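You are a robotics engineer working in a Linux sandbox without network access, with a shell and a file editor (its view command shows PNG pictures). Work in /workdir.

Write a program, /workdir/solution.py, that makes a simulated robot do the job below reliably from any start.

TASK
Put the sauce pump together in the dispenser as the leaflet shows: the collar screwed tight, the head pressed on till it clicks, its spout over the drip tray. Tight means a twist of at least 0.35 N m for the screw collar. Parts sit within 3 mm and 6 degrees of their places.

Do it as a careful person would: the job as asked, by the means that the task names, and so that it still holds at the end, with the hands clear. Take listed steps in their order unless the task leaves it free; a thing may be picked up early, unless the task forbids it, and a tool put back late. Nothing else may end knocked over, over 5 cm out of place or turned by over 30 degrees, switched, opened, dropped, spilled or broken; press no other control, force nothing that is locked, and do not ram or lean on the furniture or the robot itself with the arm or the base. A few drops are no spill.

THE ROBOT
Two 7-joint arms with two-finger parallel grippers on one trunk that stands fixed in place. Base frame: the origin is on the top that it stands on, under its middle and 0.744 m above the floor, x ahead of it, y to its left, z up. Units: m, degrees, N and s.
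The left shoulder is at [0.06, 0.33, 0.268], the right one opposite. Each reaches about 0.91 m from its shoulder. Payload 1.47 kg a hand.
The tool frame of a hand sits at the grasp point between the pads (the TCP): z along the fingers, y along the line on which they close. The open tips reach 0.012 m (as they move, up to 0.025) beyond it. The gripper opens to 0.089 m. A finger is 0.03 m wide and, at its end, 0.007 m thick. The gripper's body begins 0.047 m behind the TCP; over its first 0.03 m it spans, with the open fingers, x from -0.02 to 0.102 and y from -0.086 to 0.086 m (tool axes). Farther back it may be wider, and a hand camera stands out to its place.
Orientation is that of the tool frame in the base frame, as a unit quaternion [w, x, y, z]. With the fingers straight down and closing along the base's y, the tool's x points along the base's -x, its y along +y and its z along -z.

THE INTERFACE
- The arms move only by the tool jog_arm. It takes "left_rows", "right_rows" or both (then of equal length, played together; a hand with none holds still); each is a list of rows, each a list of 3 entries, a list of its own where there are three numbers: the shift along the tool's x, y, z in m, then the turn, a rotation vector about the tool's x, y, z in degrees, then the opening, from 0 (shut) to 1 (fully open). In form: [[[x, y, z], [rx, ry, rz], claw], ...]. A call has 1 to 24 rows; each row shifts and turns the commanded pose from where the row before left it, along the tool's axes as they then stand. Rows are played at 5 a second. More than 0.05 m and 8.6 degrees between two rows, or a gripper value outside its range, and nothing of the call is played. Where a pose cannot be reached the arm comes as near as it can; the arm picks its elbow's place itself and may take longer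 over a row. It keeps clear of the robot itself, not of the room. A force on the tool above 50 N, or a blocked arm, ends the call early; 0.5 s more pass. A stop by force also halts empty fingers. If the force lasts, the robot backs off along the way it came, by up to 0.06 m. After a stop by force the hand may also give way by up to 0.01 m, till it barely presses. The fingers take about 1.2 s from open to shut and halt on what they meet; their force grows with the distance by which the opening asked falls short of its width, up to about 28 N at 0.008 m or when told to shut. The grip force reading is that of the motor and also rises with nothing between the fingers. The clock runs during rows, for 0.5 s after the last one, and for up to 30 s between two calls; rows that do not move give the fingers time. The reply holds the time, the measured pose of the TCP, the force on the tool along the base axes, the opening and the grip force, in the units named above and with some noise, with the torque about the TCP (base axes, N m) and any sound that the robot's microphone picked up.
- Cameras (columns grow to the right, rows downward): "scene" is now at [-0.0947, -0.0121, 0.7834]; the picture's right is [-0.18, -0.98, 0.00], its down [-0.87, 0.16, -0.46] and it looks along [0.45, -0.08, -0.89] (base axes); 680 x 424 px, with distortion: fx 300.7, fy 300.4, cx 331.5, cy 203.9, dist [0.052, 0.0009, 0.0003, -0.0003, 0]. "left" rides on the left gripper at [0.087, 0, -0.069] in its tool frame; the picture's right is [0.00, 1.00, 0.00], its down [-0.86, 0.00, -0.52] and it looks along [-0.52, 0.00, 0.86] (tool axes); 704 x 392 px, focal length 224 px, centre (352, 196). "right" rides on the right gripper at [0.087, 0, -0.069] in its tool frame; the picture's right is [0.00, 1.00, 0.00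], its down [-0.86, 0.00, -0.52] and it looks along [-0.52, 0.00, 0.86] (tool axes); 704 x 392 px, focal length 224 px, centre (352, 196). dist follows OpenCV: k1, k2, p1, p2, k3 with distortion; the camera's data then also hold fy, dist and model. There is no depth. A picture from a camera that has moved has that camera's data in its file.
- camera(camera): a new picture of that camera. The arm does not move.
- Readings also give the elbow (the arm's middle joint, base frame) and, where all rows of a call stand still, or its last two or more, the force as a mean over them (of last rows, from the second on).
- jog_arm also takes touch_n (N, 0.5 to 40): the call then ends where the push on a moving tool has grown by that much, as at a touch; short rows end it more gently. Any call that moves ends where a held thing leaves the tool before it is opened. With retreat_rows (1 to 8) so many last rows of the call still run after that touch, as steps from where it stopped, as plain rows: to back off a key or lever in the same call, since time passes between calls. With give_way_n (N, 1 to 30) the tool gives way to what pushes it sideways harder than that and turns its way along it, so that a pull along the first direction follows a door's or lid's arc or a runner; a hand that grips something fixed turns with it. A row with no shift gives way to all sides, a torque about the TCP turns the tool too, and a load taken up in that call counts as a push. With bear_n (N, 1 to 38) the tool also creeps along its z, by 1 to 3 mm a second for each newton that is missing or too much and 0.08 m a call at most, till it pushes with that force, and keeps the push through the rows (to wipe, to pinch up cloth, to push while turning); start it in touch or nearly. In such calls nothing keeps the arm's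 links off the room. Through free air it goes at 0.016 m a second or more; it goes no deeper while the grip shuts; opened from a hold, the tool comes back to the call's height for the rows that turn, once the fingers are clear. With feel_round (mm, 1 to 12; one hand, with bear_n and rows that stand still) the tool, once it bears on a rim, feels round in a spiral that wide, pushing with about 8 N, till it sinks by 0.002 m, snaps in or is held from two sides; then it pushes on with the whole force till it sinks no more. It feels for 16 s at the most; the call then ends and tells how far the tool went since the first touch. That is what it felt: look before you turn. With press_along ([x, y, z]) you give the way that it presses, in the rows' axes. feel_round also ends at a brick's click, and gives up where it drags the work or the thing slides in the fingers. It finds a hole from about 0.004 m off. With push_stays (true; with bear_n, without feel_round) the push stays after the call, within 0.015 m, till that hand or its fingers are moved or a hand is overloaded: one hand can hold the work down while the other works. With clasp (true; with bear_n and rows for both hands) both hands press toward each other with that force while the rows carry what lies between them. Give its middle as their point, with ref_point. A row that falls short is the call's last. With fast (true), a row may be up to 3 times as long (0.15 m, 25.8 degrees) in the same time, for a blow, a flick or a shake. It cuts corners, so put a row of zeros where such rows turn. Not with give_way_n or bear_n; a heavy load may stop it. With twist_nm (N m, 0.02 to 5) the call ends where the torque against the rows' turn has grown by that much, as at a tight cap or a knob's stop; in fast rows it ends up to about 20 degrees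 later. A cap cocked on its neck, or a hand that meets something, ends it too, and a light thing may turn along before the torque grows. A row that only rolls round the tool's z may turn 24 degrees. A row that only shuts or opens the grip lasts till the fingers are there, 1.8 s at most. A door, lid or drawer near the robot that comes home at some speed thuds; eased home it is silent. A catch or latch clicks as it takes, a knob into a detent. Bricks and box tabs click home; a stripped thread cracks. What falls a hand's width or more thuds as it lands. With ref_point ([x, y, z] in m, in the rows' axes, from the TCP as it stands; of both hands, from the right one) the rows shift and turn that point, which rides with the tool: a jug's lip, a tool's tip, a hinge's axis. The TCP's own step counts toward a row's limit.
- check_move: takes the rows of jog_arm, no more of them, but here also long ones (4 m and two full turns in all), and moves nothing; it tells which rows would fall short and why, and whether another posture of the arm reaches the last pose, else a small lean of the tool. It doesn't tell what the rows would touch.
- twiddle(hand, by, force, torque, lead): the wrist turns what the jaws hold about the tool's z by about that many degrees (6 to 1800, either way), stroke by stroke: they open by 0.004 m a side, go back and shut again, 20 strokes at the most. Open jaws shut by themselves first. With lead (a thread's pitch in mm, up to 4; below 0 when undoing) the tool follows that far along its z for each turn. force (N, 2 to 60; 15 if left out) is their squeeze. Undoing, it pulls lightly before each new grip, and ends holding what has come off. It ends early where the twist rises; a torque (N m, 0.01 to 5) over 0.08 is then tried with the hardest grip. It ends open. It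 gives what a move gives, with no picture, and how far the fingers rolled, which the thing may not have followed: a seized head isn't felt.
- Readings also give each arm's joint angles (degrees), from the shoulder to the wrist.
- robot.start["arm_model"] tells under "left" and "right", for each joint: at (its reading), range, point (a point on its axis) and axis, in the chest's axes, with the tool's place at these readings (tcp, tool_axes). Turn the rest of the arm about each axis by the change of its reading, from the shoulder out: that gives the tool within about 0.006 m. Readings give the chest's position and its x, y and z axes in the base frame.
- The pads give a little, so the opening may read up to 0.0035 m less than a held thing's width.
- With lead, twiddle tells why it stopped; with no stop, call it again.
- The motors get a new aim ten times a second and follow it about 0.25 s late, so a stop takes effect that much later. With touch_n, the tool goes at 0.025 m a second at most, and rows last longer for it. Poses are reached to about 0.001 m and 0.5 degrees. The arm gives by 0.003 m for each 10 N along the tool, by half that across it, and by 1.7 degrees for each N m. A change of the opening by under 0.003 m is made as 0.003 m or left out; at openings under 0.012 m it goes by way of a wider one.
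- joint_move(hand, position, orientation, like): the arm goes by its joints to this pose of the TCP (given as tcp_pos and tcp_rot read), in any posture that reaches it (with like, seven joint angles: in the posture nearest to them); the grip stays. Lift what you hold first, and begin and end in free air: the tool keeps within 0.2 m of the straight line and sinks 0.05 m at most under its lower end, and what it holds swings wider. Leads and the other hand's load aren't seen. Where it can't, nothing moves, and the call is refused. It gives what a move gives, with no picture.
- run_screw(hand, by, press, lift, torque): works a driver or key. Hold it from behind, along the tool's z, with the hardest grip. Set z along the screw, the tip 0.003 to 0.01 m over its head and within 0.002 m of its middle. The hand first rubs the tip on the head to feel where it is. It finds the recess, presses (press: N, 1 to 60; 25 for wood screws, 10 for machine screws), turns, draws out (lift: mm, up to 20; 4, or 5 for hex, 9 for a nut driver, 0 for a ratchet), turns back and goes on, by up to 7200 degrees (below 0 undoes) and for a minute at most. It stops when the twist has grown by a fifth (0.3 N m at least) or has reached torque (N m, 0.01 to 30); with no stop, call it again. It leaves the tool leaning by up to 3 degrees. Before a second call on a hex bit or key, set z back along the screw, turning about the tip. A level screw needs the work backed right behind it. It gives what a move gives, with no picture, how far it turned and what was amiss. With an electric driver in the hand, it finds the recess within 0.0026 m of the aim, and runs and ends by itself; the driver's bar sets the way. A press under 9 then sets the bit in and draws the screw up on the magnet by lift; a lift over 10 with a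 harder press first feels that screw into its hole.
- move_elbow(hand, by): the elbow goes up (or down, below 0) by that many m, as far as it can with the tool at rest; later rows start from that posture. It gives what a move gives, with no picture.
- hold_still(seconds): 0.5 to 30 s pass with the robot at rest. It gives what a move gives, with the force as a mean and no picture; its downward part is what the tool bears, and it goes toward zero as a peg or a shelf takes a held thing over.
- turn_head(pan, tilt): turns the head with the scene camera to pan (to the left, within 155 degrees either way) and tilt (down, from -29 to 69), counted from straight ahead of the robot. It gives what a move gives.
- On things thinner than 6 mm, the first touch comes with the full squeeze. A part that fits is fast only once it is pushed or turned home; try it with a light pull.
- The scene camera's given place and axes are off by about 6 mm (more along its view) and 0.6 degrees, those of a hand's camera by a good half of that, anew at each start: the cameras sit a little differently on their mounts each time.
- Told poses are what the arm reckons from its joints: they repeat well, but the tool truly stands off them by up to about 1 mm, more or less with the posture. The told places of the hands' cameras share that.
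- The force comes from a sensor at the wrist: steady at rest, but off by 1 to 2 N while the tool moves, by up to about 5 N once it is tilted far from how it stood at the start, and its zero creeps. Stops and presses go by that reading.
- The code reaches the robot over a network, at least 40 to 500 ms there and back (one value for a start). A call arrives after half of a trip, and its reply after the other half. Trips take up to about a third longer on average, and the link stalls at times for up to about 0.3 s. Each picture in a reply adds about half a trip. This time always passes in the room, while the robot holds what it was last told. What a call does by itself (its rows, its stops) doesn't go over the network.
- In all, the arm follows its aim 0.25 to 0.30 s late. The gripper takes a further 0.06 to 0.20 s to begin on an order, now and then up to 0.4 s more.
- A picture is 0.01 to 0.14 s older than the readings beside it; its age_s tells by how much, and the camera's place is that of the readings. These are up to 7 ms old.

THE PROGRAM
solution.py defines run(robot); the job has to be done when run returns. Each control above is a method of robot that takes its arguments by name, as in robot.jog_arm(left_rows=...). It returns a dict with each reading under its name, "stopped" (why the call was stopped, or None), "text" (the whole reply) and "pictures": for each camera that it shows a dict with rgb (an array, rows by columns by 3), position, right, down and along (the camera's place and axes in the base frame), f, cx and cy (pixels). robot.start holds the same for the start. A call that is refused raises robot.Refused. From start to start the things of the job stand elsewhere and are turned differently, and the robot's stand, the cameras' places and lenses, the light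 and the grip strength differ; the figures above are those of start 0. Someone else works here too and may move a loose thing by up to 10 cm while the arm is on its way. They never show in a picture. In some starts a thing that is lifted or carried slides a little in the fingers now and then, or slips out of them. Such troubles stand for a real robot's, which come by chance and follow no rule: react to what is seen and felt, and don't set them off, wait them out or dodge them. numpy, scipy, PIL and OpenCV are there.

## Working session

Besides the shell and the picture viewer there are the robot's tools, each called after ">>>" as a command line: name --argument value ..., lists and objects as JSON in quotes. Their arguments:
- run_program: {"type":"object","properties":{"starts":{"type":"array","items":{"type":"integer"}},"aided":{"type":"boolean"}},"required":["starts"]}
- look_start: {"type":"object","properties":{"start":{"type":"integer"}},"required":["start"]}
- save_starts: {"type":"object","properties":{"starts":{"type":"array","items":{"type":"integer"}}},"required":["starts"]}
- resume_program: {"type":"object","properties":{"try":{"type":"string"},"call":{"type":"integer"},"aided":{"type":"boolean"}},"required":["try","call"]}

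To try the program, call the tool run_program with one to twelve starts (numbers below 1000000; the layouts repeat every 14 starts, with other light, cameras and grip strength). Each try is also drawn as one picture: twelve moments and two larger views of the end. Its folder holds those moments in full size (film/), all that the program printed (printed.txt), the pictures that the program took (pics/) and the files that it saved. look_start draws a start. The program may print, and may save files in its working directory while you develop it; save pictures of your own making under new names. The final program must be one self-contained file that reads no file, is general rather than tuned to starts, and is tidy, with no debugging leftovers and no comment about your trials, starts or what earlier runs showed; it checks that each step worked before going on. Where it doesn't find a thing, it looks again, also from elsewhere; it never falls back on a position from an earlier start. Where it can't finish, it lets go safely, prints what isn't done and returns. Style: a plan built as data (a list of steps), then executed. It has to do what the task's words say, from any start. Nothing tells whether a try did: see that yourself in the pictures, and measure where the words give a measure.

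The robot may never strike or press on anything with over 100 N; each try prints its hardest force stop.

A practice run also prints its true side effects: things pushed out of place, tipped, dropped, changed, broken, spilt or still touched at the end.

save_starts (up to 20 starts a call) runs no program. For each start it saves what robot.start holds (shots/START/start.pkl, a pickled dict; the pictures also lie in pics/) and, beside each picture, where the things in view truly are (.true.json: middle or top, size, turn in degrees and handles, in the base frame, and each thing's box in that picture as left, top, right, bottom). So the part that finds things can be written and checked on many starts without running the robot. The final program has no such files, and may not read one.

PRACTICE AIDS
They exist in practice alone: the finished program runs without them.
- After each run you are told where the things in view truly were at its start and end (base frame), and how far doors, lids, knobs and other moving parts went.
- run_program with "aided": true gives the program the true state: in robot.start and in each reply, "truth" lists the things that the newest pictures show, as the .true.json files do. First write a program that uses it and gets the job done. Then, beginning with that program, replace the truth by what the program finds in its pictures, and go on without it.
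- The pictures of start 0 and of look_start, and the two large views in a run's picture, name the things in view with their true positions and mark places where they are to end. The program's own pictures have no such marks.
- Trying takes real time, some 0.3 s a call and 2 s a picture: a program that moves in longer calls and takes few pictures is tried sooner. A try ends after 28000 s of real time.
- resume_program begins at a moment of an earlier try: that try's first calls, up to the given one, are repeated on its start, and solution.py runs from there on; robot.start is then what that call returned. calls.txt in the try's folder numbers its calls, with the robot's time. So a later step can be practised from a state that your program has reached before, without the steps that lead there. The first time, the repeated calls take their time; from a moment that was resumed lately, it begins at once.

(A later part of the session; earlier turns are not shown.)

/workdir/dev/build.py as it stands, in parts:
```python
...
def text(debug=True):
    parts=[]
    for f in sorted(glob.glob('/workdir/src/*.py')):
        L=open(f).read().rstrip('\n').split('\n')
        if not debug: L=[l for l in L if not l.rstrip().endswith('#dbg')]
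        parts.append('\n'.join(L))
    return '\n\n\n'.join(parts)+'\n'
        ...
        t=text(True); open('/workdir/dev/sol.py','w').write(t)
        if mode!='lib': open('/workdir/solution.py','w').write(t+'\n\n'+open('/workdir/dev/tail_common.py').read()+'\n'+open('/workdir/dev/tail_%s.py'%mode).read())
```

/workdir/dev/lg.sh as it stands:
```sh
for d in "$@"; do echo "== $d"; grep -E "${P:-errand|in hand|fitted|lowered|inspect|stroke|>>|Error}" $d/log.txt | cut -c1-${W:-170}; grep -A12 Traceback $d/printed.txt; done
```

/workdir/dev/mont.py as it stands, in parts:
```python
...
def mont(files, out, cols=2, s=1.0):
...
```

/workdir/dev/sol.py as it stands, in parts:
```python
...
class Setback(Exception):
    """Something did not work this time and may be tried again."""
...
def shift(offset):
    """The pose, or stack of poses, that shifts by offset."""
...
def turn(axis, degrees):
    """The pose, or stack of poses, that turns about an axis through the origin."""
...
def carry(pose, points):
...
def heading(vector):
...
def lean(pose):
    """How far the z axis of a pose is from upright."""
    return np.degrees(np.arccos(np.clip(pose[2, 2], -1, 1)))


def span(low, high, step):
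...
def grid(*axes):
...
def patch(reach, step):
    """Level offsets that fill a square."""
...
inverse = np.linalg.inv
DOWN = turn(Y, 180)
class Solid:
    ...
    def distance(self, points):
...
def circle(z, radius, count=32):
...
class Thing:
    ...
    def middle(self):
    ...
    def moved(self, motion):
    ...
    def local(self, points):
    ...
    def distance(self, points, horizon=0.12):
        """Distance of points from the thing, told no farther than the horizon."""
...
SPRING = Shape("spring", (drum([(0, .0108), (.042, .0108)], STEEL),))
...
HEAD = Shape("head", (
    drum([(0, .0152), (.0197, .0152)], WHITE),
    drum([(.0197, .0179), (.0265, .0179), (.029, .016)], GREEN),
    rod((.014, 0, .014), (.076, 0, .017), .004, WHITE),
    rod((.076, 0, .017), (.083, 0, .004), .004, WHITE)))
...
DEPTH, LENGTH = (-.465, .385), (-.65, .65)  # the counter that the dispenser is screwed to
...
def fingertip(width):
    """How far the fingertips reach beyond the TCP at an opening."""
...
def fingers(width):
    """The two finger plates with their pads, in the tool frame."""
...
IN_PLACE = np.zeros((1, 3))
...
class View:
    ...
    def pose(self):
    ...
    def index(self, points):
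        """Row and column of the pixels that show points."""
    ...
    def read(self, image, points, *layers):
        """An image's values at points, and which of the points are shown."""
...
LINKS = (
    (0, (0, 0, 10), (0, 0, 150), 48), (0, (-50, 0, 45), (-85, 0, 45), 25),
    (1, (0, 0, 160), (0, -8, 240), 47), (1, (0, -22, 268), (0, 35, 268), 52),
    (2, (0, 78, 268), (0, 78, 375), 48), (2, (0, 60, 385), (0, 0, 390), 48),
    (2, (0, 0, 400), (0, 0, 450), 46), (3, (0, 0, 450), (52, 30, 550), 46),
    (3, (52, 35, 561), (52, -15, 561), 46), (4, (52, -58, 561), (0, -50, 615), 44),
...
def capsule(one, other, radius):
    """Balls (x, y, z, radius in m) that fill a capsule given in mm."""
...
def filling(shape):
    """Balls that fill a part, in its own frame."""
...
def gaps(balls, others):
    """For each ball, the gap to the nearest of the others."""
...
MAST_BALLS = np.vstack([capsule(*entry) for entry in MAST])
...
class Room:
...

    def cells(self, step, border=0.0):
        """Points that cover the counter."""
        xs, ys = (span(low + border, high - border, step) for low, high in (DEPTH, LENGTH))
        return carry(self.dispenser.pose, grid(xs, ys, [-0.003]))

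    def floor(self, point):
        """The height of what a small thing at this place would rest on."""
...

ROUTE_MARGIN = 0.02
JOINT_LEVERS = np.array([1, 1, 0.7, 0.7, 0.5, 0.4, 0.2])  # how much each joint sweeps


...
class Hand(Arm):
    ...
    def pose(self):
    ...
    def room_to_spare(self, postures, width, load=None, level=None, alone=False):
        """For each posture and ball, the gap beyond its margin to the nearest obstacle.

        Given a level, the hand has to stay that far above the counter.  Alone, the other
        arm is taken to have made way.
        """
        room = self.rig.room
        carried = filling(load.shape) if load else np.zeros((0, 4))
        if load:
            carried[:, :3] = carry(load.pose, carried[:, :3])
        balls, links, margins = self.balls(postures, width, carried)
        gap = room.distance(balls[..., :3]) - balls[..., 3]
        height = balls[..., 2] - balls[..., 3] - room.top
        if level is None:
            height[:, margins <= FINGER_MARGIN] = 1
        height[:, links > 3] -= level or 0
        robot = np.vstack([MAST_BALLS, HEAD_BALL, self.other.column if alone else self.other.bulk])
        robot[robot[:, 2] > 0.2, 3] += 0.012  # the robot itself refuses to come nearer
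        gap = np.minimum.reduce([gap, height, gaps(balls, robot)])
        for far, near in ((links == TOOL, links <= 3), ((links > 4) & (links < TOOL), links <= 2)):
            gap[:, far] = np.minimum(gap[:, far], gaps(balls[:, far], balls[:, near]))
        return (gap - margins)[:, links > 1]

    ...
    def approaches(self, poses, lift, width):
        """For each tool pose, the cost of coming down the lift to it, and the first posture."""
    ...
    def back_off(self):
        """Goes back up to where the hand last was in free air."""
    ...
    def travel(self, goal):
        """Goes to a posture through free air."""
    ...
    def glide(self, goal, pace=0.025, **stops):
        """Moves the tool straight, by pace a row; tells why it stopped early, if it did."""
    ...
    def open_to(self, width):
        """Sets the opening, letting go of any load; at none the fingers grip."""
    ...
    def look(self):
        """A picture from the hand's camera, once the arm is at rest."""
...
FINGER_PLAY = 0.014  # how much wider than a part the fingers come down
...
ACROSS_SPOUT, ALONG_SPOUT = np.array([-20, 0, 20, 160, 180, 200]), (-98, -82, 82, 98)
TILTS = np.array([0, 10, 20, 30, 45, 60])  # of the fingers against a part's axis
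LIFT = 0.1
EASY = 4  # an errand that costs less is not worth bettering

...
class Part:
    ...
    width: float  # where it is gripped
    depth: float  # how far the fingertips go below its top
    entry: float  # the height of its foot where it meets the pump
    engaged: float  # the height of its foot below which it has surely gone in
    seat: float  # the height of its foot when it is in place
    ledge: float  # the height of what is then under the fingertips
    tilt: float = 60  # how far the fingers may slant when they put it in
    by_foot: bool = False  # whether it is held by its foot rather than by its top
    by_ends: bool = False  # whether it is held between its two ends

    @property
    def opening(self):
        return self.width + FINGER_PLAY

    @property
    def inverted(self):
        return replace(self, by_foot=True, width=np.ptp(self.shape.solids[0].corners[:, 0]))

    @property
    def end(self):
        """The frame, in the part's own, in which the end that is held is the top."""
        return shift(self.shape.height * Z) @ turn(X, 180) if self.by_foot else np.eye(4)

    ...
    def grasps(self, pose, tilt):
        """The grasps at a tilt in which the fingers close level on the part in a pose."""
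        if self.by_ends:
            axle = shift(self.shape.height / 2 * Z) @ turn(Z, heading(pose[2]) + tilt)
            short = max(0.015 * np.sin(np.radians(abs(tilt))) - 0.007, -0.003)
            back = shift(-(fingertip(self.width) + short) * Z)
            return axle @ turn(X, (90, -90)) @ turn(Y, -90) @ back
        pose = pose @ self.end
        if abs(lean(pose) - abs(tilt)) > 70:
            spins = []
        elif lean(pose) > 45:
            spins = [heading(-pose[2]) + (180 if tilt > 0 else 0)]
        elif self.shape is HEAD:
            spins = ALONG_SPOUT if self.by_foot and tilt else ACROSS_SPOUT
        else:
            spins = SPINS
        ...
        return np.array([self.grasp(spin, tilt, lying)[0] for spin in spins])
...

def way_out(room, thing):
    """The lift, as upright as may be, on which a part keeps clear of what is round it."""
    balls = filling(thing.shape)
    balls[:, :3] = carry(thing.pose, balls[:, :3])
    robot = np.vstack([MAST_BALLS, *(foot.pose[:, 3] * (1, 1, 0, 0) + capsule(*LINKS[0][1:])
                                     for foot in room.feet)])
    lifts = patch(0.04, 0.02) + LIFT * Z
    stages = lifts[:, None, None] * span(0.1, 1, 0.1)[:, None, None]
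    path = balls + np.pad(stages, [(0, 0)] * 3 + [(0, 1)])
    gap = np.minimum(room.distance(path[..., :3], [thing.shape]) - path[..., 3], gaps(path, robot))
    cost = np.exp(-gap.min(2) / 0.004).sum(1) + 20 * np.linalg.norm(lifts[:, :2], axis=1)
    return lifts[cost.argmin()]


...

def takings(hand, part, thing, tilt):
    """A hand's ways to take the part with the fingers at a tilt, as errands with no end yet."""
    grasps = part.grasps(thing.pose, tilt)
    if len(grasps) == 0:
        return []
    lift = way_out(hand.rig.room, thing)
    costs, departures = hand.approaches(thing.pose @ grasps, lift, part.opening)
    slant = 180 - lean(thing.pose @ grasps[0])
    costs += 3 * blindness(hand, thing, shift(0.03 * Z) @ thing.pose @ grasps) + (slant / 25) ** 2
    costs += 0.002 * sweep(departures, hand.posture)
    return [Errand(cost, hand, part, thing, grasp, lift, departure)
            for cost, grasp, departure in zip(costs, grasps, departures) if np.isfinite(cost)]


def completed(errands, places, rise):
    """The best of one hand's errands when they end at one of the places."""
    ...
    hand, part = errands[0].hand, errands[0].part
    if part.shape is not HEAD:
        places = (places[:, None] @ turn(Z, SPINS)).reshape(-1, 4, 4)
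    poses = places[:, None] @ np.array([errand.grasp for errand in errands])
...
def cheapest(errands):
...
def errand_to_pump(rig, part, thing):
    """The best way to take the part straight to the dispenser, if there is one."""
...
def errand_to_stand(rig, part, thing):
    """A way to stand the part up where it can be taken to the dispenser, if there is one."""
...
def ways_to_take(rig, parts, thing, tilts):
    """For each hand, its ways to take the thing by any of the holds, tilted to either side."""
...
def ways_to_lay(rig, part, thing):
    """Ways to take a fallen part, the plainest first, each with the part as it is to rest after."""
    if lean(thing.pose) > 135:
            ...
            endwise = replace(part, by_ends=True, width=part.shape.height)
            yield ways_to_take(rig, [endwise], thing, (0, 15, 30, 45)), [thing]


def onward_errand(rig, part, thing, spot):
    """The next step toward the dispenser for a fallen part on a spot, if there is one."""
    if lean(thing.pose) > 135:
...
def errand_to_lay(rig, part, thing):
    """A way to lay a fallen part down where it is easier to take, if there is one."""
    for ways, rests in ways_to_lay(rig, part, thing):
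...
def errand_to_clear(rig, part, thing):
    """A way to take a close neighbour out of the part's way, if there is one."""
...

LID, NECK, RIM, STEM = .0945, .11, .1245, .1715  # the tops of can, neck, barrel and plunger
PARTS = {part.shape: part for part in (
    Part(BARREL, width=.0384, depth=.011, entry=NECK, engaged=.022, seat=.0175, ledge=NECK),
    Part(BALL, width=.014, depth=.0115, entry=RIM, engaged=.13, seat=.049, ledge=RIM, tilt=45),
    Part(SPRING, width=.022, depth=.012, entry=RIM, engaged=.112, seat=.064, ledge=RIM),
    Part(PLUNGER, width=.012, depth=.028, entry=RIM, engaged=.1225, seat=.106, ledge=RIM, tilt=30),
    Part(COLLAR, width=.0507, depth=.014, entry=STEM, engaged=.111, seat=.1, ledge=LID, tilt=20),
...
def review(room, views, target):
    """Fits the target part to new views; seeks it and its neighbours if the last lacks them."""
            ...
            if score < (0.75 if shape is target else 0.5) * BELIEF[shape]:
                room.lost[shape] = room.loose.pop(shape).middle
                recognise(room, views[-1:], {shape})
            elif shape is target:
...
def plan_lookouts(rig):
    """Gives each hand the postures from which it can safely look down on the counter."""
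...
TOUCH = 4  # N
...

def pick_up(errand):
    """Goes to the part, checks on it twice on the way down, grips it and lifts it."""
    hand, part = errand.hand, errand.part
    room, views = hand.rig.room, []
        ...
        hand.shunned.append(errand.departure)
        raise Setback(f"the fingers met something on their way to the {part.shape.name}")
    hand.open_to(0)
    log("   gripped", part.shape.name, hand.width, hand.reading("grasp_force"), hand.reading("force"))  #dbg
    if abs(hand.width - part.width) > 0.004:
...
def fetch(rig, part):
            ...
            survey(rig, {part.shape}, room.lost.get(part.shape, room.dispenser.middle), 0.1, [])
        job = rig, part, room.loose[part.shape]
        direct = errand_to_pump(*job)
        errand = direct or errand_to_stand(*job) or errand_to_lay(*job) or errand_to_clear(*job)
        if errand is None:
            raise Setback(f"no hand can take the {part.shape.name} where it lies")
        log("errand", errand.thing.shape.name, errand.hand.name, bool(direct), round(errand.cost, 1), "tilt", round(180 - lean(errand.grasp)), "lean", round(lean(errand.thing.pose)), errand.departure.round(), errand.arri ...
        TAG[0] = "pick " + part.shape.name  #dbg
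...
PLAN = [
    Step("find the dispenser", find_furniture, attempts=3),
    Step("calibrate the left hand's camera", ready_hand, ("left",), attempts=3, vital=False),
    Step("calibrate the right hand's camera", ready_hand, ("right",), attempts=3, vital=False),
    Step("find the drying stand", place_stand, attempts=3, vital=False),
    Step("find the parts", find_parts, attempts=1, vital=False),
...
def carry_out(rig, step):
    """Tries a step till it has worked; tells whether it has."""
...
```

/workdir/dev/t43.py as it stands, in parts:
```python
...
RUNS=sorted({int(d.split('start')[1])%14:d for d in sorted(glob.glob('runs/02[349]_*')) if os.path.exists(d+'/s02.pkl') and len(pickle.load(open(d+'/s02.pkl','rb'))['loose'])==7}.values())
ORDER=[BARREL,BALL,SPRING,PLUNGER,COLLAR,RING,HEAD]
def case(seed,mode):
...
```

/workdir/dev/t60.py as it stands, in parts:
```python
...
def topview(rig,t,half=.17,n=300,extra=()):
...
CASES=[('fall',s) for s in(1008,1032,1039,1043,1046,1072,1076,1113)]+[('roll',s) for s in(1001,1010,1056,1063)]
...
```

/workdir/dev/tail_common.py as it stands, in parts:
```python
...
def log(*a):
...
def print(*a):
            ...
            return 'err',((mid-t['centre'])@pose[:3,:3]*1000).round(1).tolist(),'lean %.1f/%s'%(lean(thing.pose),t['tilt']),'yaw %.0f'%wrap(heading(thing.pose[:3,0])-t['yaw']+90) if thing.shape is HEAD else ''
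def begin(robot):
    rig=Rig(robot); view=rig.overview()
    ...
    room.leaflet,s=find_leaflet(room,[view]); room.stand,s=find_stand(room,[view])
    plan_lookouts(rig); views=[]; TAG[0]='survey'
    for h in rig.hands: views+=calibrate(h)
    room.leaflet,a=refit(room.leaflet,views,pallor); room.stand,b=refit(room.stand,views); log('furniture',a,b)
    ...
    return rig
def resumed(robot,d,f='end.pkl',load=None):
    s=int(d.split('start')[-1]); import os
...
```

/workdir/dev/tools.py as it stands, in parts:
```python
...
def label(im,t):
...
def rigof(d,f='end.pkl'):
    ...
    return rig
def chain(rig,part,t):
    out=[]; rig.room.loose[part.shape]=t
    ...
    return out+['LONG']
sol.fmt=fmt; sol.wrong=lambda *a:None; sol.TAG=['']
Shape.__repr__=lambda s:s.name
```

View /workdir/v/a.png

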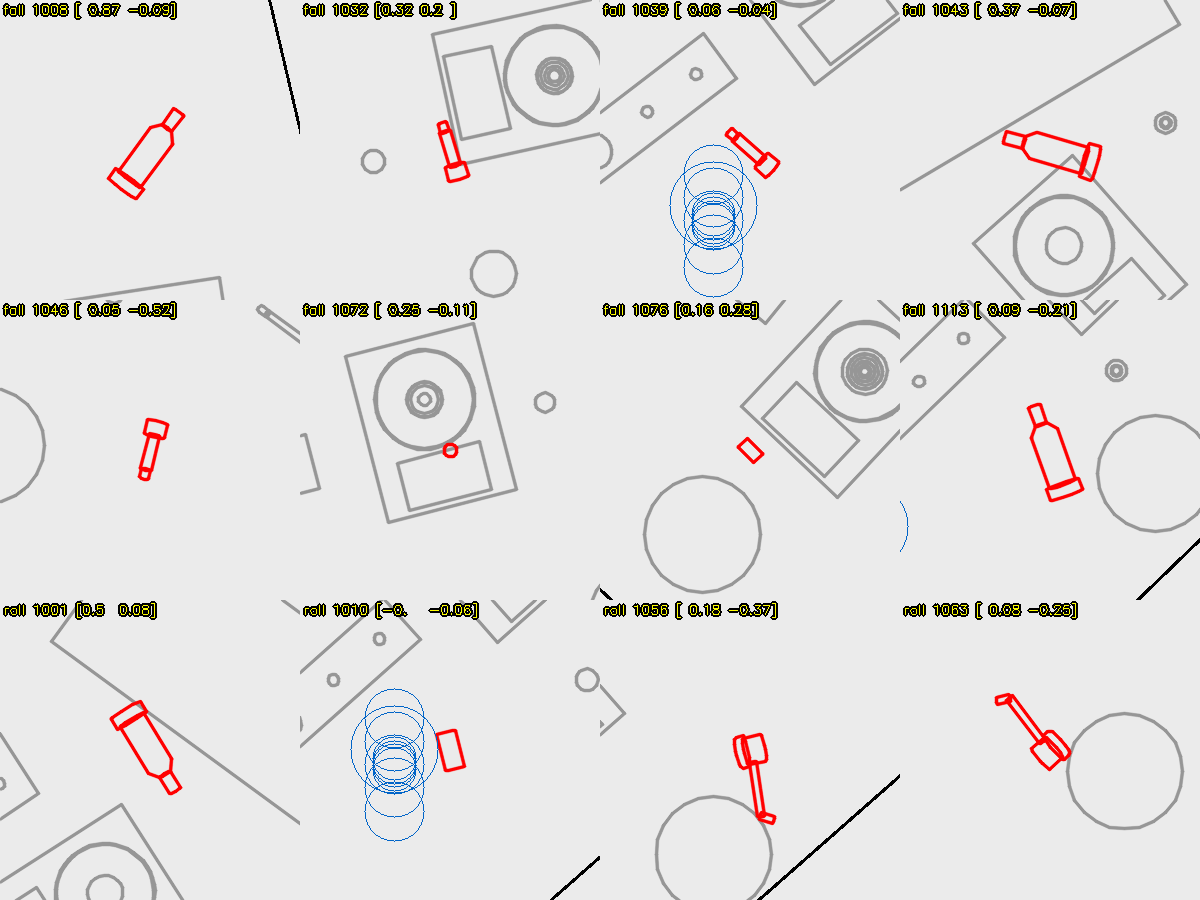

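```bash
cd /workdir && cat > /tmp/ed.py <<'E'
import glob
def apply(R):
    files={f:open(f).read() for f in glob.glob('/workdir/src/*.py')}
    for a,b in R:
        hit=[f for f,t in files.items() if a in t]
        if len(hit)!=1 or files[hit[0]].count(a)!=1: print('MISS',len(hit),a[:90]); continue
        files[hit[0]]=files[hit[0]].replace(a,b)
    for f,t in files.items(): open(f,'w').write(t)
E
cat > /tmp/e3.py <<'E'
import sys; sys.path.insert(0,'/tmp')
from ed import apply
apply([
('''        robot[robot[:, 2] > 0.2, 3] += 0.012  # the robot itself refuses to come nearer
''','''        robot[:, 3] += np.interp(robot[:, 2], *SELF_GUARD)
'''),
('''ROUTE_MARGIN = 0.02
''','''ROUTE_MARGIN = 0.02
SELF_GUARD = (.07, .11, .2, .21), (.007, 0, 0, .012)  # by height, the gap the robot keeps to itself
'''),
('''TILTS = np.array(''','''OVER_SPOUT = 0.009  # how deep the head can be gripped from any side
TILTS = np.array('''),
('''LIFT = 0.1
''','''LIFT, SHOVE = 0.1, 0.06
'''),
('''        elif self.shape is HEAD:
            spins = ALONG''','''        elif self.shape is HEAD and self.depth > OVER_SPOUT:
            spins = ALONG'''),
('''def way_out(room, thing):
    """The lift, as upright as may be, on which a part keeps clear of what is round it."""
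    balls = filling(thing.shape)
    balls[:, :3] = carry(thing.pose, balls[:, :3])
    robot = np.vstack([MAST_BALLS, *(foot.pose[:, 3] * (1, 1, 0, 0) + capsule(*LINKS[0][1:])
                                     for foot in room.feet)])
    lifts = patch(0.04, 0.02) + LIFT * Z
    stages = lifts[:, None, None] * span(0.1, 1, 0.1)[:, None, None]
    path = balls + np.pad(stages, [(0, 0)] * 3 + [(0, 1)])
    gap = np.minimum(room.distance(path[..., :3], [thing.shape]) - path[..., 3], gaps(path, robot))
    cost = np.exp(-gap.min(2) / 0.004).sum(1) + 20 * np.linalg.norm(lifts[:, :2], axis=1)
    return lifts[cost.argmin()]
''','''def gaps_along(room, thing, ways):
    """The gap between a part and what is round it, at ten stages of each of the straight ways."""
    balls = filling(thing.shape)
    balls[:, :3] = carry(thing.pose, balls[:, :3])
    robot = np.vstack([MAST_BALLS, *(foot.pose[:, 3] * (1, 1, 0, 0) + capsule(*LINKS[0][1:])
                                     for foot in room.feet)])
    stages = ways[:, None, None] * span(0.1, 1, 0.1)[:, None, None]
    path = balls + np.pad(stages, [(0, 0)] * 3 + [(0, 1)])
    gap = room.distance(path[..., :3], [thing.shape]) - path[..., 3]
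    return np.minimum(gap, gaps(path, robot)).min(2)


def way_out(room, thing):
    """The lift, as upright as may be, on which a part keeps clear of what is round it."""
    lifts = patch(0.04, 0.02) + LIFT * Z
    cramp = np.exp(-gaps_along(room, thing, lifts) / 0.004).sum(1)
    return lifts[np.argmin(cramp + 20 * np.linalg.norm(lifts[:, :2], axis=1))]
'''),
('''def takings(hand, part, thing, tilt):
    """A hand's ways to take the part with the fingers at a tilt, as errands with no end yet."""
    grasps = part.grasps(thing.pose, tilt)
    if len(grasps) == 0:
        return []
    lift = way_out(hand.rig.room, thing)
    costs, departures = hand.approaches(thing.pose @ grasps, lift, part.opening)
    slant = 180 - lean(thing.pose @ grasps[0])
''','''def takings(hand, part, thing, tilt):
    """A hand's ways to take the part with the fingers at a tilt."""
    return ways_down(hand, part, thing, part.grasps(thing.pose, tilt))


def ways_down(hand, part, thing, grasps):
    """A hand's ways of coming down to the grasps, as errands with no end yet."""
    if len(grasps) == 0:
        return []
    lift = way_out(hand.rig.room, thing)
    costs, departures = hand.approaches(thing.pose @ grasps, lift, part.opening)
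    slant = 180 - lean(thing.pose @ grasps)
'''),
('''    return np.degrees(np.arccos(np.clip(pose[2, 2], -1, 1)))''','''    return np.degrees(np.arccos(np.clip(pose[..., 2, 2], -1, 1)))'''),
('''    by_ends: bool = False  # whether it is held between its two ends

    @property
    def opening(self):
        return self.width + FINGER_PLAY
''','''    by_ends: bool = False  # whether it is held between its two ends
    shoved: bool = False  # whether it is only pushed along with shut fingers

    @property
    def opening(self):
        return 0 if self.shoved else self.width + FINGER_PLAY
'''),
('''            yield ways_to_take(rig, [endwise], thing, (0, 15, 30, 45)), [thing]
''','''            yield ways_to_take(rig, [endwise], thing, (0, 15, 30, 45)), [thing]
    elif part.shape is HEAD:
        yield ways_to_take(rig, [replace(part, depth=OVER_SPOUT)], thing, TILTS), [thing]
'''),
('"""Ways to take a fallen part, the plainest first, each with the part as it is to rest after."""','"""Ways to take an awkward part, the plainest first, each with how it is to rest after."""'),
('"""The next step toward the dispenser for a fallen part on a spot, if there is one."""','"""The next step toward the dispenser for a part that lies on a spot, if there is one."""'),
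('"""A way to lay a fallen part down where it is easier to take, if there is one."""','"""A way to lay an awkward part down where it is easier to take, if there is one."""'),
('''LID, NECK, RIM, STEM =''','''def poses_behind(room, thing, way):
    """Tool poses, in the part's frame, with the back of the shut fingers just behind it."""
    ahead = turn(Z, heading(way))
    corners = thing.corners @ ahead[:3, :3]
    rear = corners[corners[:, 0] < corners[:, 0].min() + 0.005]
    poses = np.array([turn(X, aside) @ turn(Y, -back) @ turn(Z, spin) @ DOWN
                      for aside, back, spin in grid(span(-60, 60, 20), (0, 20, 40), (-90, 90))])
    tips = carry(poses, fingers(0).corners)
    places = np.c_[rear[:, 0].min() - 0.005 - tips[..., 0].max(1),
                   rear[:, 1].mean() - (fingertip(0) - 0.008) * poses[:, 1, 2],
                   room.floor(thing.middle) + 0.004 - tips[..., 2].min(1)]
    return inverse(thing.pose) @ ahead @ shift(places) @ poses


def errand_to_shove(rig, part, thing):
    """A way to push the part along the counter to where it has more room, if there is one."""
    room, part = rig.room, replace(part, shoved=True)
    ways = np.vstack([IN_PLACE, circle(0, SHOVE, 16)])
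    gap = gaps_along(room, thing.moved(shift(0.002 * Z)), ways)
    x, y, _ = room.dispenser.local(thing.middle + ways).T
    ease = np.minimum.reduce([gap[:, -1], (DEPTH[1] - x) / 2, (LENGTH[1] - abs(y)) / 2])
    for k in np.argsort(-ease):
        if ease[k] > ease[0] + 0.005 and gap[k].min() > min(gap[0, 0], 0) - 0.002:
            poses = poses_behind(room, thing, ways[k])
            starts = [ways_down(hand, part, thing, poses) for hand in rig.ready]
            room.loose[part.shape] = shoved = thing.moved(shift(ways[k]))
            errand = cheapest(completed(start, shoved.pose[None], LIFT) for start in starts)
            room.loose[part.shape] = thing
            if errand:
                return errand
    return None


def next_errand(rig, part):
    """The errand that best gets the part on toward the pump, and whether it gets it there."""
    for way in (errand_to_pump, errand_to_stand, errand_to_lay, errand_to_clear, errand_to_shove):
        errand = way(rig, part, rig.room.loose[part.shape])
        if errand:
            return errand, way is errand_to_pump
    rig.room.lose(part.shape)
    raise Setback(f"no hand can take the {part.shape.name} where it lies")


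LID, NECK, RIM, STEM ='''),
('''    if part.shape is not HEAD:
        places = (places''','''    if part.shape is not HEAD and not part.shoved:
        places = (places'''),
('''    def cells(self, step, border=0.0):''','''    def lose(self, shape, way=0):
        """Notes that a part has to be looked for again, about that way from where it was."""
        self.lost[shape] = self.loose.pop(shape).middle + way

    def cells(self, step, border=0.0):'''),
('''                room.lost[shape] = room.loose.pop(shape).middle
''','''                room.lose(shape)
'''),
('''def pick_up(errand):
    """Goes to the part, checks on it twice on the way down, grips it and lifts it."""
''','''def come_down(errand):
    """Goes to the part and brings the fingers down beside it, checking on it twice on the way."""
'''),
('''        raise Setback(f"the fingers met something on their way to the {part.shape.name}")
    hand.open_to(0)
''','''        raise Setback(f"the fingers did not get down to the {part.shape.name}")


def shove(errand):
    """Pushes the part slowly along the counter."""
    hand, way = errand.hand, (errand.place - errand.thing.pose)[:3, 3]
    hand.glide(shift(way) @ hand.pose, 0.002, touch_n=2 * TOUCH)
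    hand.rig.room.lose(errand.part.shape, way)
    hand.back_off()


def pick_up(errand):
    """Grips the part and lifts it."""
    hand, part, room = errand.hand, errand.part, errand.hand.rig.room
    hand.open_to(0)
'''),
('''        job = rig, part, room.loose[part.shape]
        direct = errand_to_pump(*job)
        errand = direct or errand_to_stand(*job) or errand_to_lay(*job) or errand_to_clear(*job)
        if errand is None:
            raise Setback(f"no hand can take the {part.shape.name} where it lies")
''','''        errand, direct = next_errand(rig, part)
'''),
('''        pick_up(errand)
        errand.hand.travel(errand.arrival)
''','''        come_down(errand)
        if errand.part.shoved:
            shove(errand)
            continue
        pick_up(errand)
        errand.hand.travel(errand.arrival)
'''),
('errand.hand.name, bool(direct), round','errand.hand.name, "shove" if errand.part.shoved else direct, round'),
])
t=open('/workdir/dev/tools.py').read()
a=t.index('def chain'); b=t.index('sol.fmt=')
t=t[:a]+'''def chain(rig,part,t,keep=None):
    out=[]; rig.room.loose[part.shape]=t
    for k in range(7):
        t0=time.time()
        try: e,d=next_errand(rig,part)
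        except Setback: return out+['NONE %.0fs'%(time.time()-t0)]
        out.append('%s %s c%.1f tilt%.0f lean%.0f %.0fs'%('pump' if d else 'SHOVE' if e.part.shoved else e.thing.shape.name,e.hand.name[0],e.cost,180-lean(e.thing.pose@e.grasp if e.part.shoved else e.grasp),lean(e.place),time.time()-t0))
        if keep is not None: keep.append(e)
        if d: return out
        rig.room.loose[e.thing.shape]=Thing(e.thing.shape,e.place)
    return out+['LONG']
'''+t[b:]
open('/workdir/dev/tools.py','w').write(t)
E
python /tmp/e3.py; cat > dev/t61.py <<'E'
from t60 import *
def get(c):
    if c[0]=='251':
        rig=rigof('runs/037_start251','v037.pkl'); return rig,rig.room.loose[SPRING]
    if c[0]=='246':
        rig=rigof('runs/037_start246','v044.pkl'); t=rig.room.loose[HEAD]; return rig,t.moved(shift([.8429-t.middle[0],-.1919-t.middle[1],0]))
    return case(c[1],c[0])[1:]
def job(c):
    rig,t=get(c); keep=[]; r=chain(rig,PARTS[t.shape],t,keep); rig.room.loose[t.shape]=t
    ex=[x for e in keep if e.part.shoved for x in (Thing(t.shape,e.place),Thing(fingers(0),e.thing.pose@e.grasp))]
    return c,r,label(topview(rig,t,extra=ex),c)
if __name__=='__main__':
    ims=[]
    C=eval(sys.argv[1]) if len(sys.argv)>1 else [('251',0),('246',0)]+CASES
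    for c,r,im in Pool(2).imap(job,C): print(c,r,flush=True); ims.append(im)
    mont(ims,'v/a.png',5,0.85)
E
timeout 570 python dev/t61.py
```

```text
('251', 0) ['SHOVE l c4.4 tilt20 lean90 9s', 'pump r c6.0 tilt45 lean0 1s']
('246', 0) ['head r c3.3 tilt20 lean0 9s', 'pump r c1.3 tilt0 lean0 0s']
('fall', 1008) ['NONE 6s']
('fall', 1032) ['SHOVE r c2.5 tilt20 lean98 6s', 'pump l c9.4 tilt30 lean0 0s']
('fall', 1039) ['SHOVE l c5.1 tilt40 lean98 5s', 'plunger l c12.2 tilt120 lean98 9s', 'pump r c9.7 tilt30 lean0 0s']
('fall', 1043) ['NONE 12s']
('fall', 1046) ['NONE 3s']
('fall', 1072) ['NONE 23s']
('fall', 1076) ['NONE 9s']
('fall', 1113) ['SHOVE l c3.0 tilt0 lean86 10s', 'pump r c10.0 tilt20 lean0 1s']
('roll', 1001) ['SHOVE r c2.8 tilt20 lean86 6s', 'pump l c3.1 tilt60 lean0 1s']
('roll', 1010) ['NONE 12s']
('roll', 1056) ['SHOVE r c6.0 tilt40 lean82 12s', 'head r c10.1 tilt120 lean82 15s', 'head r c6.3 tilt30 lean0 10s', 'pump r c1.6 tilt0 lean0 0s']
('roll', 1063) ['SHOVE l c3.9 tilt20 lean82 16s', 'head l c10.4 tilt105 lean82 15s', 'pump r c8.2 tilt20 lean0 0s']
```

```bash
cd /workdir && cat > /tmp/e4.py <<'E'
import sys; sys.path.insert(0,'/tmp')
from ed import apply
apply([
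('''    return inverse(thing.pose) @ ahead @ shift(places) @ poses
''','''    poses = np.vstack([shift(places + aside * Y) @ poses for aside in (0, -0.012, 0.012)])
    return inverse(thing.pose) @ ahead @ poses
'''),
('''    poses = np.array([turn(X, aside) @ turn(Y, -back) @ turn(Z, spin) @ DOWN
                      for aside, back, spin in grid(span(-60, 60, 20), (0, 20, 40), (-90, 90))])
''','''    heel, back, spin = grid(span(-60, 60, 20), (0, 20, 40), (-90, 90)).T
    poses = turn(X, heel) @ turn(Y, -back) @ turn(Z, spin) @ DOWN
'''),
('''    ease = np.minimum.reduce([gap[:, -1], (DEPTH[1] - x) / 2, (LENGTH[1] - abs(y)) / 2])
    for k in np.argsort(-ease):
        if ease[k] > ease[0] + 0.005 and gap[k].min() > min(gap[0, 0], 0) - 0.002:
''','''    ease = np.minimum.reduce([gap[:, -1], (DEPTH[1] - x) / 2, (LENGTH[1] - abs(y)) / 2])
    ease += sum(foot.distance(thing.middle + ways, horizon=0.25) for foot in room.feet) / 4
    for k in np.argsort(-ease):
        if ease[k] > ease[0] and gap[k].min() > min(gap[0, 0], 0) - 0.002:
'''),
])
E
python /tmp/e4.py; timeout 570 python dev/t61.py
```

```text
('251', 0) ['SHOVE l c3.3 tilt20 lean90 11s', 'pump l c5.8 tilt45 lean0 1s']
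('246', 0) ['head r c3.3 tilt20 lean0 10s', 'pump r c1.3 tilt0 lean0 0s']
('fall', 1008) ['NONE 5s']
('fall', 1032) ['SHOVE r c2.0 tilt0 lean98 7s', 'pump l c9.4 tilt30 lean0 0s']
('fall', 1039) ['SHOVE l c2.6 tilt20 lean98 7s', 'plunger l c12.2 tilt120 lean98 10s', 'pump r c9.7 tilt30 lean0 0s']
('fall', 1043) ['NONE 14s']
('fall', 1046) ['SHOVE r c5.0 tilt40 lean98 3s', 'pump r c10.2 tilt30 lean0 0s']
('fall', 1072) ['SHOVE l c2.6 tilt20 lean0 24s', 'pump l c2.8 tilt10 lean0 1s']
('fall', 1076) ['NONE 10s']
('fall', 1113) ['SHOVE l c2.6 tilt0 lean86 10s', 'pump r c10.0 tilt20 lean0 1s']
('roll', 1001) ['SHOVE l c6.6 tilt40 lean86 5s', 'pump l c3.2 tilt60 lean0 1s']
('roll', 1010) ['SHOVE l c3.1 tilt20 lean90 13s', 'pump l c8.2 tilt30 lean0 1s']
('roll', 1056) ['SHOVE r c5.1 tilt40 lean82 15s', 'head r c10.1 tilt120 lean82 15s', 'head r c6.3 tilt30 lean0 6s', 'pump r c1.6 tilt0 lean0 0s']
('roll', 1063) ['SHOVE l c4.4 tilt20 lean82 18s', 'head l c3.4 tilt60 lean0 2s', 'pump l c1.5 tilt0 lean0 1s']
```

View /workdir/v/a.png

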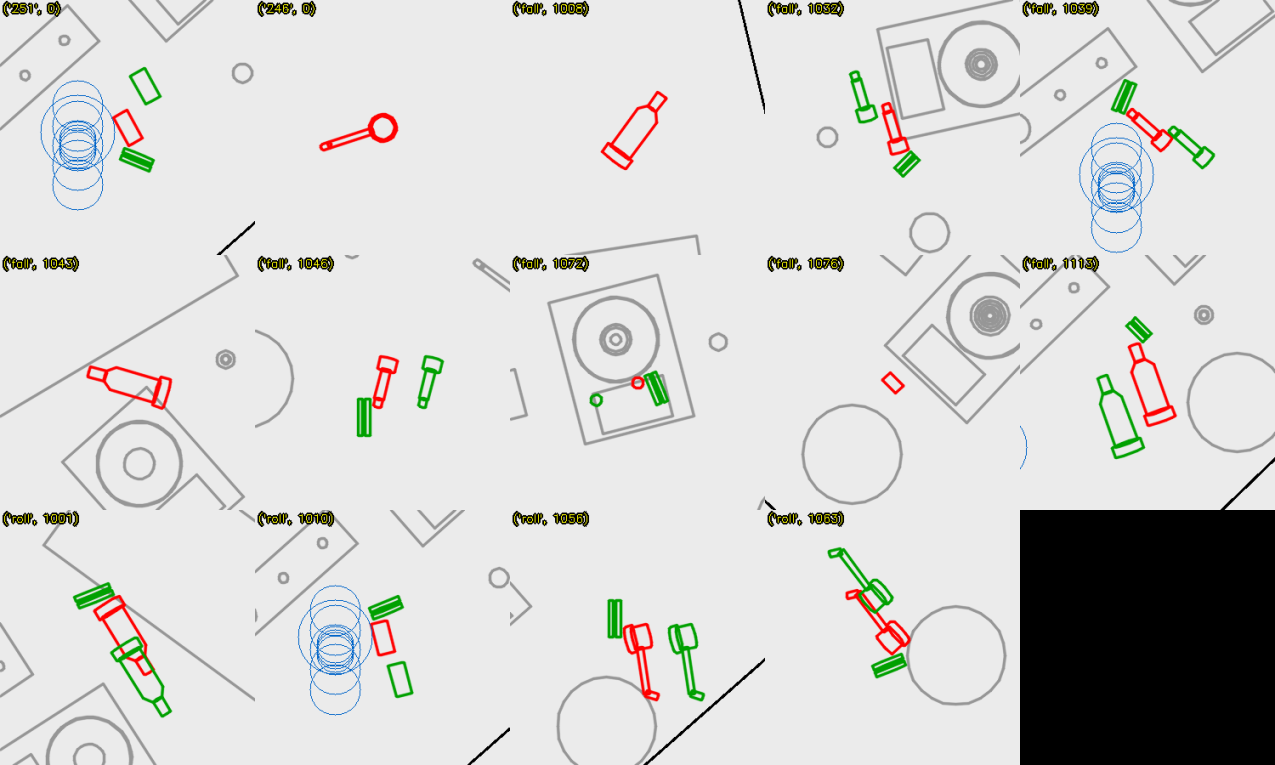

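```bash
cd /workdir && python - <<'E'
t=open('src/70_errands.py').read()
a=t.index('def poses_behind'); b=t.index('def next_errand')
t=t[:a]+'''def poses_behind(room, thing, way, aside):
    """Tool poses, in the part's frame, with the back of the shut fingers just behind it."""
    ahead, balls = turn(Z, heading(way)), filling(thing.shape)
    x, y, _ = (carry(thing.pose, balls[:, :3]) @ ahead[:3, :3]).T
    line = np.average(y, weights=balls[:, 3] ** 3) + aside
    rear = (x - 1.2 * balls[:, 3])[abs(y - line) < 0.02 + balls[:, 3]].min()
    heel, back, spin = grid(span(-60, 60, 20), (0, 20, 40), (-90, 90)).T
    poses = turn(X, heel) @ turn(Y, -back) @ turn(Z, spin) @ DOWN
    tips = carry(poses, fingers(0).corners)
    places = np.c_[rear - 0.005 - tips[..., 0].max(1),
                   line - (fingertip(0) - 0.008) * poses[:, 1, 2],
                   room.floor(thing.middle) + 0.004 - tips[..., 2].min(1)]
    return inverse(thing.pose) @ ahead @ shift(places) @ poses


def ways_to_room(room, thing):
    """The free level ways that lead a part to where it has more room, the best first."""
    ways = np.vstack([IN_PLACE, circle(0, SHOVE, 16)])
    gap = gaps_along(room, thing.moved(shift(0.002 * Z)), ways)
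    x, y, _ = room.dispenser.local(thing.middle + ways).T
    ease = np.minimum.reduce([gap[:, -1], (DEPTH[1] - x) / 2, (LENGTH[1] - abs(y)) / 2])
    ease += sum(foot.distance(thing.middle + ways, horizon=0.25) for foot in room.feet) / 4
    return [ways[k] for k in np.argsort(-ease)
            if ease[k] > ease[0] and gap[k].min() > min(gap[0, 0], 0) - 0.002]


def errand_to_shove(rig, part, thing):
    """A way to push the part along the counter out of a tight place, if there is one."""
    room, part = rig.room, replace(part, shoved=True)
    for way, aside in itertools.product(ways_to_room(room, thing), (0, -0.012, 0.012)):
        poses = poses_behind(room, thing, way, aside)
        starts = [ways_down(hand, part, thing, poses) for hand in rig.ready]
        room.loose[part.shape] = shoved = thing.moved(shift(way))
        errand = cheapest(completed(start, shoved.pose[None], LIFT) for start in starts)
        room.loose[part.shape] = thing
        if errand:
            return errand
    return None


'''+t[b:]
open('src/70_errands.py','w').write(t)
t=open('dev/tail_common.py').read()
a=t.index('def begin'); b=t.index('def resumed')
t=t[:a]+t[b:]
t=t.replace("    plan_lookouts(rig)\n    return rig","    plan_lookouts(rig); rig.ready=list(rig.hands)\n    return rig")
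t+='''def go_on(rig,first,last=99):
    for step in PLAN[first:last]:
        if not carry_out(rig,step): return print('Not done',step.text)
        log('DONE',step.text)
    print('done')
'''
open('dev/tail_common.py','w').write(t)
E
cat > dev/tail_res.py <<'E'
def run(robot):
    if robot.start['time']<400:
        rig=resumed(robot,'runs/037_start251','v035.pkl'); rig.room.lost[SPRING]=np.array([0,-.07,0]); go_on(rig,7,8)
    else:
        rig=resumed(robot,'runs/037_start246','v043.pkl'); go_on(rig,11)
E
python dev/build.py res; grep -n "camera" runs/037_start251/calls.txt | tail -3;  tail -4 runs/037_start246/calls.txt; (timeout 570 python dev/t61.py > /tmp/t61.txt 2>&1 &)
```

```text
191:191 360.6 s camera
197:197 377.6 s camera
200:200 380.9 s camera
280 438.6 s jog_arm
281 439.5 s jog_arm
282 439.6 s camera
283 442.5 s jog_arm
```

>>> resume_program --try "037_start251" --call 191 --aided true

```text
start 251: the program ran to its end; ended at 659 s after 126 calls; force stops 0; side effects: none; picture: runs/040_start251/film.png
truly, at the start (base frame, m): pump barrel middle [0.168, 0.122, 0.044], turned -39.0 degrees; valve ball middle [0.174, 0.05, -0.003], turned 60.0 degrees; pump spring middle [0.006, -0.121, 0.011], turned 86.0 degrees; pump plunger middle [0.403, -0.206, 0.023], turned 142.0 degrees; portion ring middle [0.079, -0.219, -0.003], turned -134.0 degrees; screw collar middle [0.241, -0.297, 0.004], turned 124.0 degrees; pump head middle [0.395, -0.327, 0.005], turned 16.0 degrees; sauce pump leaflet middle [0.491, 0.01, 0.123], turned -59.0 degrees
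truly, at the end (base frame, m): pump barrel middle [0.265, -0.091, 0.064], turned -48.0 degrees; valve ball middle [0.265, -0.091, 0.048], turned 37.0 degrees; pump spring middle [0.266, -0.091, 0.078], turned -4.0 degrees; pump plunger middle [0.403, -0.206, 0.023], turned 142.0 degrees; portion ring middle [0.079, -0.219, -0.003], turned -134.0 degrees; screw collar middle [0.241, -0.297, 0.004], turned 124.0 degrees; pump head middle [0.395, -0.327, 0.005], turned 16.0 degrees; sauce pump leaflet middle [0.491, 0.01, 0.123], turned -59.0 degrees; drying stand middle [0.077, 0.07, 0.021], turned -49.0 degrees
Trying to put the spring into the barrel: the spring is not where it was.
Trying to put the spring into the barrel: the spring is not where it was.
Trying to put the spring into the barrel: the spring is not where it was.
Trying to put the spring into the barrel: the fingers did not get down to the spring.
done
```

>>> resume_program --try "037_start246" --call 283 --aided true

```text
start 246: the program ran to its end; ended at 531 s after 66 calls; force stops 0; side effects: none; picture: runs/041_start246/film.png
truly, at the start (base frame, m): pump barrel middle [0.201, -0.155, 0.056], turned 37.0 degrees; valve ball middle [0.456, -0.175, 0.001], turned -16.0 degrees; pump spring middle [0.514, -0.263, 0.015], turned 38.0 degrees; pump plunger middle [0.822, -0.258, 0.027], turned -100.0 degrees; portion ring middle [0.627, -0.277, 0.001], turned -7.0 degrees; screw collar middle [0.753, -0.276, 0.008], turned 163.0 degrees; pump head middle [0.776, -0.119, 0.009], turned -163.0 degrees; drying stand middle [0.299, -0.165, 0.025], turned 9.0 degrees; sauce pump leaflet middle [0.707, 0.183, 0.127], turned -18.0 degrees
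truly, at the end (base frame, m): valve ball middle [0.576, -0.083, 0.053], turned 44.0 degrees; pump spring middle [0.576, -0.083, 0.082], turned 54.0 degrees; portion ring middle [0.576, -0.082, 0.132], turned 17.0 degrees; screw collar middle [0.576, -0.082, 0.111], turned -1.0 degrees; pump head middle [0.572, -0.117, 0.171], turned -7.0 degrees
Trying to press the head on till it clicks: the head has moved.
done
```

```bash
cd /workdir && cut -c1-150 /tmp/t61.txt; P='errand|>>|review|gripped|inspect|DONE' bash dev/lg.sh runs/04[01]_*
```

```text
('251', 0) ['SHOVE l c2.8 tilt20 lean90 10s', 'pump r c8.4 tilt30 lean0 1s']
('246', 0) ['head r c3.3 tilt20 lean0 9s', 'pump r c1.3 tilt0 lean0 0s']
('fall', 1008) ['NONE 5s']
('fall', 1032) ['SHOVE r c2.5 tilt0 lean98 5s', 'pump l c9.4 tilt30 lean0 1s']
('fall', 1039) ['NONE 8s']
('fall', 1043) ['SHOVE l c2.8 tilt20 lean86 13s', 'NONE 17s']
('fall', 1046) ['SHOVE r c10.4 tilt60 lean98 3s', 'pump r c10.2 tilt30 lean0 0s']
('fall', 1072) ['SHOVE l c2.6 tilt20 lean0 27s', 'pump l c2.8 tilt10 lean0 2s']
('fall', 1076) ['NONE 10s']
('fall', 1113) ['SHOVE l c5.9 tilt40 lean86 7s', 'pump r c10.0 tilt20 lean0 0s']
('roll', 1001) ['SHOVE l c6.3 tilt40 lean86 6s', 'pump l c3.2 tilt60 lean0 1s']
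('roll', 1010) ['SHOVE l c3.4 tilt20 lean90 16s', 'pump l c8.7 tilt30 lean0 1s']
('roll', 1056) ['SHOVE l c3.2 tilt20 lean82 11s', 'pump l c8.4 tilt20 lean0 0s']
('roll', 1063) ['SHOVE l c2.6 tilt20 lean82 10s', 'head l c9.3 tilt90 lean82 7s', 'pump r c8.2 tilt20 lean0 0s']
== runs/040_start251
errand spring left shove 3.7 tilt 20 lean 0 [ 90.  11.  -0. 120.   8.  67.  18.] [ 65.  18.  34. 115.   0.  67.  31.]
   review spring 0.15 [-4.4  1.4  0. ] ('err', [-9.0, -4.2, 9.0], 'lean 0.0/90', '')
>> Trying to put the spring into the barrel: the spring is not where it was.
errand spring left shove 3.6 tilt 20 lean 0 [ 91.  11.  -0. 121.   8.  67.  18.] [ 65.  18.  34. 115.   0.  67.  31.]
   review spring 0.16 [-4.  2.  0.] ('err', [-10.0, -3.6, 9.0], 'lean 0.0/90', '')
>> Trying to put the spring into the barrel: the spring is not where it was.
errand spring left shove 3.6 tilt 20 lean 0 [ 91.  11.  -0. 120.   8.  67.  18.] [ 65.  18.  34. 114.   0.  67.  32.]
   review spring 0.18 [-2.8  3.8  0. ] ('err', [-9.4, -2.8, 9.0], 'lean 0.0/90', '')
>> Trying to put the spring into the barrel: the spring is not where it was.
errand spring left False 6.8 tilt 90 lean 90 [ 28.  30.  72. 120. -23.  67.  41.] [ 58. -15.   0. 150.  -4.  60. -12.]
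   review spring 0.45 [-2.   3.8  0. ] ('err', [0.6, 0.4, -1.1], 'lean 90.0/90', '')
   review spring 0.62 [0.4 0.  0. ] ('err', [1.0, 0.4, -1.1], 'lean 90.0/90', '')
>> Trying to put the spring into the barrel: the fingers did not get down to the spring.
errand spring left shove 2.8 tilt 94 lean 90 [ 89.  16.  -0. 113.   8.  70.  17.] [ 95.  13.  -1. 117.  10.  68.  22.]
   review spring 0.56 [ 0.4 -0.2  0. ] ('err', [1.4, 0.2, -1.1], 'lean 90.0/90', '')
   review spring 0.49 [ 0.4 -0.8  0. ] ('err', [1.8, -0.6, -1.1], 'lean 90.0/90', '')
errand spring left True 8.2 tilt 30 lean 90 [150.  47. -33.  89. -15.  97. 139.] [ 71.  27.  -0.  85. -11.  96. -21.]
   review spring 0.65 [0.6 1.  0. ] ('err', [1.0, -0.8, -1.1], 'lean 90.0/90', '')
   review spring 0.62 [0. 0. 0.] ('err', [1.0, -0.8, -1.1], 'lean 90.0/90', '')
   gripped spring 0.0219 27.7 [-1.6  0.5  2. ]
   inspect spring 0.26 ('err', [-0.7, 1.0, -1.3], 'lean 0.0/180', '')
DONE put the spring into the barrel
>> done
== runs/041_start246
errand head right False 2.5 tilt 30 lean 0 [  35.   63.  -31.   47.   -2.   64. -106.] [ 46.  28.   0.  94.  -9.  87. -16.]
   review head 0.0 [ 0.   0.  -0.4] ('err', [-49.3, 43.1, -1.7], 'lean 0.0/0', 'yaw -11')
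>> Trying to press the head on till it clicks: the head has moved.
errand head right False 3.1 tilt 20 lean 0 [11. 66.  0. 35. -4. 59. 11.] [ 38.  -1.   7. 139. -27.  31.  66.]
   review head 0.46 [-0.1  0.4 -0.1] ('err', [-0.4, 0.2, -1.7], 'lean 0.0/0', 'yaw 0')
   review head 0.22 [-0.8 -0.3  0. ] ('err', [-0.7, 0.0, -1.7], 'lean 0.0/0', 'yaw -1')
   gripped head 0.0356 27.2 [0.1 0.2 0.6]
errand head right True 1.2 tilt 0 lean 0 [ 42.   6.  -0. 126.   0.  48. 115.] [ 26.  19.  -0.  90.  -0.  70. -57.]
   review head 0.62 [ 1.2 -0.6 -0. ] ('err', [-0.2, -0.6, -1.6], 'lean 0.2/0', 'yaw 0')
   review head 0.59 [ 0.   0.2 -0. ] ('err', [-0.2, -0.3, -1.6], 'lean 0.2/0', 'yaw 0')
   gripped head 0.036 27.7 [0.1 0.1 0.4]
   inspect head 0.6 ([0.0, -0.0, 0.5], [-0.0, 0.0, 0.0]) ('err', [-0.6, 0.6, -0.6], 'lean 0.0/0', 'yaw -0')
DONE press the head on till it clicks
DONE point the spout over the drip tray
DONE take the hands clear
>> done
```

```bash
cd /workdir && cat > /tmp/e5.py <<'E'
import sys; sys.path.insert(0,'/tmp')
from ed import apply
apply([
('''                if witnesses >= (1 if lean(thing.pose) < 45 else 2):
''','''                doubtful = lean(thing.pose) > 45 or (shape is SPRING and shape in room.lost)
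                if witnesses >= (2 if doubtful else 1):
'''),
('''    views.append(hand.look())
    review(room, views, shape)
    if shape not in room.loose:
        raise''','''    missed_before = shape in room.lost
    views.append(hand.look())
    review(room, views, shape)
    if shape not in room.loose:
        if missed_before:
            hand.shunned.append(errand.departure)
        raise'''),
])
E
python /tmp/e5.py; cat > dev/t62.py <<'E'
from t43 import *
def job(d):
    rig=rigof(d,'s02.pkl'); room=rig.room; out=[]
    for sh in ORDER:
        r=chain(rig,PARTS[sh],room.loose[sh]); room.loose.pop(sh,None); room.fitted[sh]=shift(PARTS[sh].seat*Z)
        out.append('+'.join(x.split()[1]+x.split()[2][1:]+'/'+x.split()[3][4:] if 'NONE' not in x else x for x in r))
    return int(d.split('start')[1])%14,out
if __name__=='__main__':
    for r in sorted(Pool(2).map(job,RUNS)): print(r[0],' '.join(r[1]))
E
timeout 500 python dev/t62.py; timeout 300 python dev/t43.py move "range(2000,2210)"
```

```text
0 r2.2/0 l2.5/0 l2.0/0 l2.1/10 r2.5/0 l3.2/10 l1.5/0
1 l1.7/0 r2.8/0 l2.1/0 r2.2/0 l2.2/10 r3.0/0 r1.6/0
2 l2.6/10 l7.9/60+l2.1/0 l2.2/0 l2.2/10 r2.5/0 r3.1/0 r1.5/0
3 l2.0/0 l2.7/0 r2.3/0 l1.8/0 r2.8/10 r2.9/0 r1.4/0
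4 l1.6/0 l2.2/0 l2.1/0 r1.9/0 r2.3/0 r2.8/0 r1.4/0
5 l2.6/20 l2.2/10 l2.2/0 r1.9/0 l2.4/0 r2.7/0 r1.4/0
6 l1.9/0 l2.4/0 r8.8/90+l8.0/30 r1.8/0 l2.7/0 r3.1/0 r1.5/0
7 l2.3/10 l2.3/0 r7.0/90+l5.8/45 r1.7/0 r2.2/0 r2.6/0 l1.5/0
8 l1.9/0 l2.1/0 r2.2/0 r2.5/20 r2.4/0 r2.7/0 r2.7/30+r1.3/0
9 r1.7/0 l3.1/0 l2.8/0 r3.3/0 r3.8/0 r3.4/20 r2.6/10
10 l2.5/0 l2.5/0 r2.5/0 l1.8/0 l2.2/0 l2.8/0 r1.6/0
11 l1.7/0 l2.1/0 r2.6/0 l1.8/0 l2.3/0 r3.1/0 r1.5/0
12 l2.5/0 l2.4/0 l2.8/0 r3.3/20 r3.4/20 r4.0/20 r2.2/10
13 r2.1/0 r2.8/0 l2.2/10 l1.7/0 l2.2/0 l3.1/10 l1.5/0
2073 145 ball [0.82 0.27] [ 0.06 -0.33] ['NONE 14s']
portion ring 111111111111111111111111111111
head 111111111111121111111111111111
barrel 111111111111111111111111111111
ball 111111111101111111111211111111
spring 111121111111111111111111111111
plunger 111111111111111111111211111111
collar 111111111111111111111111111111
```

```bash
cd /workdir && python dev/t57.py move 2073 | grep -v "right no ik" | cut -c1-330
```

```text
[ 0.0643 -0.3285  0.0129] 0.33476138234163066 [0.   0.02 0.1 ] {'portion ring': array([0.01, 0.15]), 'head': array([0.09, 0.26]), 'collar': array([0.24, 0.04]), 'plunger': array([0.22, 0.16]), 'spring': array([-0.06, -0.13]), 'ball': array([ 0.06, -0.33])}
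0 left no ik
10 left no ik
-10 left no ik
20 left 36 -15.6 7 [ -0.  26. -23.] 0.014
-20 left 28 -15.6 7 [  0. -26. -23.] 0.014
30 left 41 -14.6 7 [  0.  26. -23.] 0.014
-30 left 35 -15.4 7 [ -6. -22.   1.] 0.007
45 left 39 -12.5 7 [11. 18. 21.] 0.004
-45 left 37 -12.5 7 [-11. -18.  21.] 0.004
```

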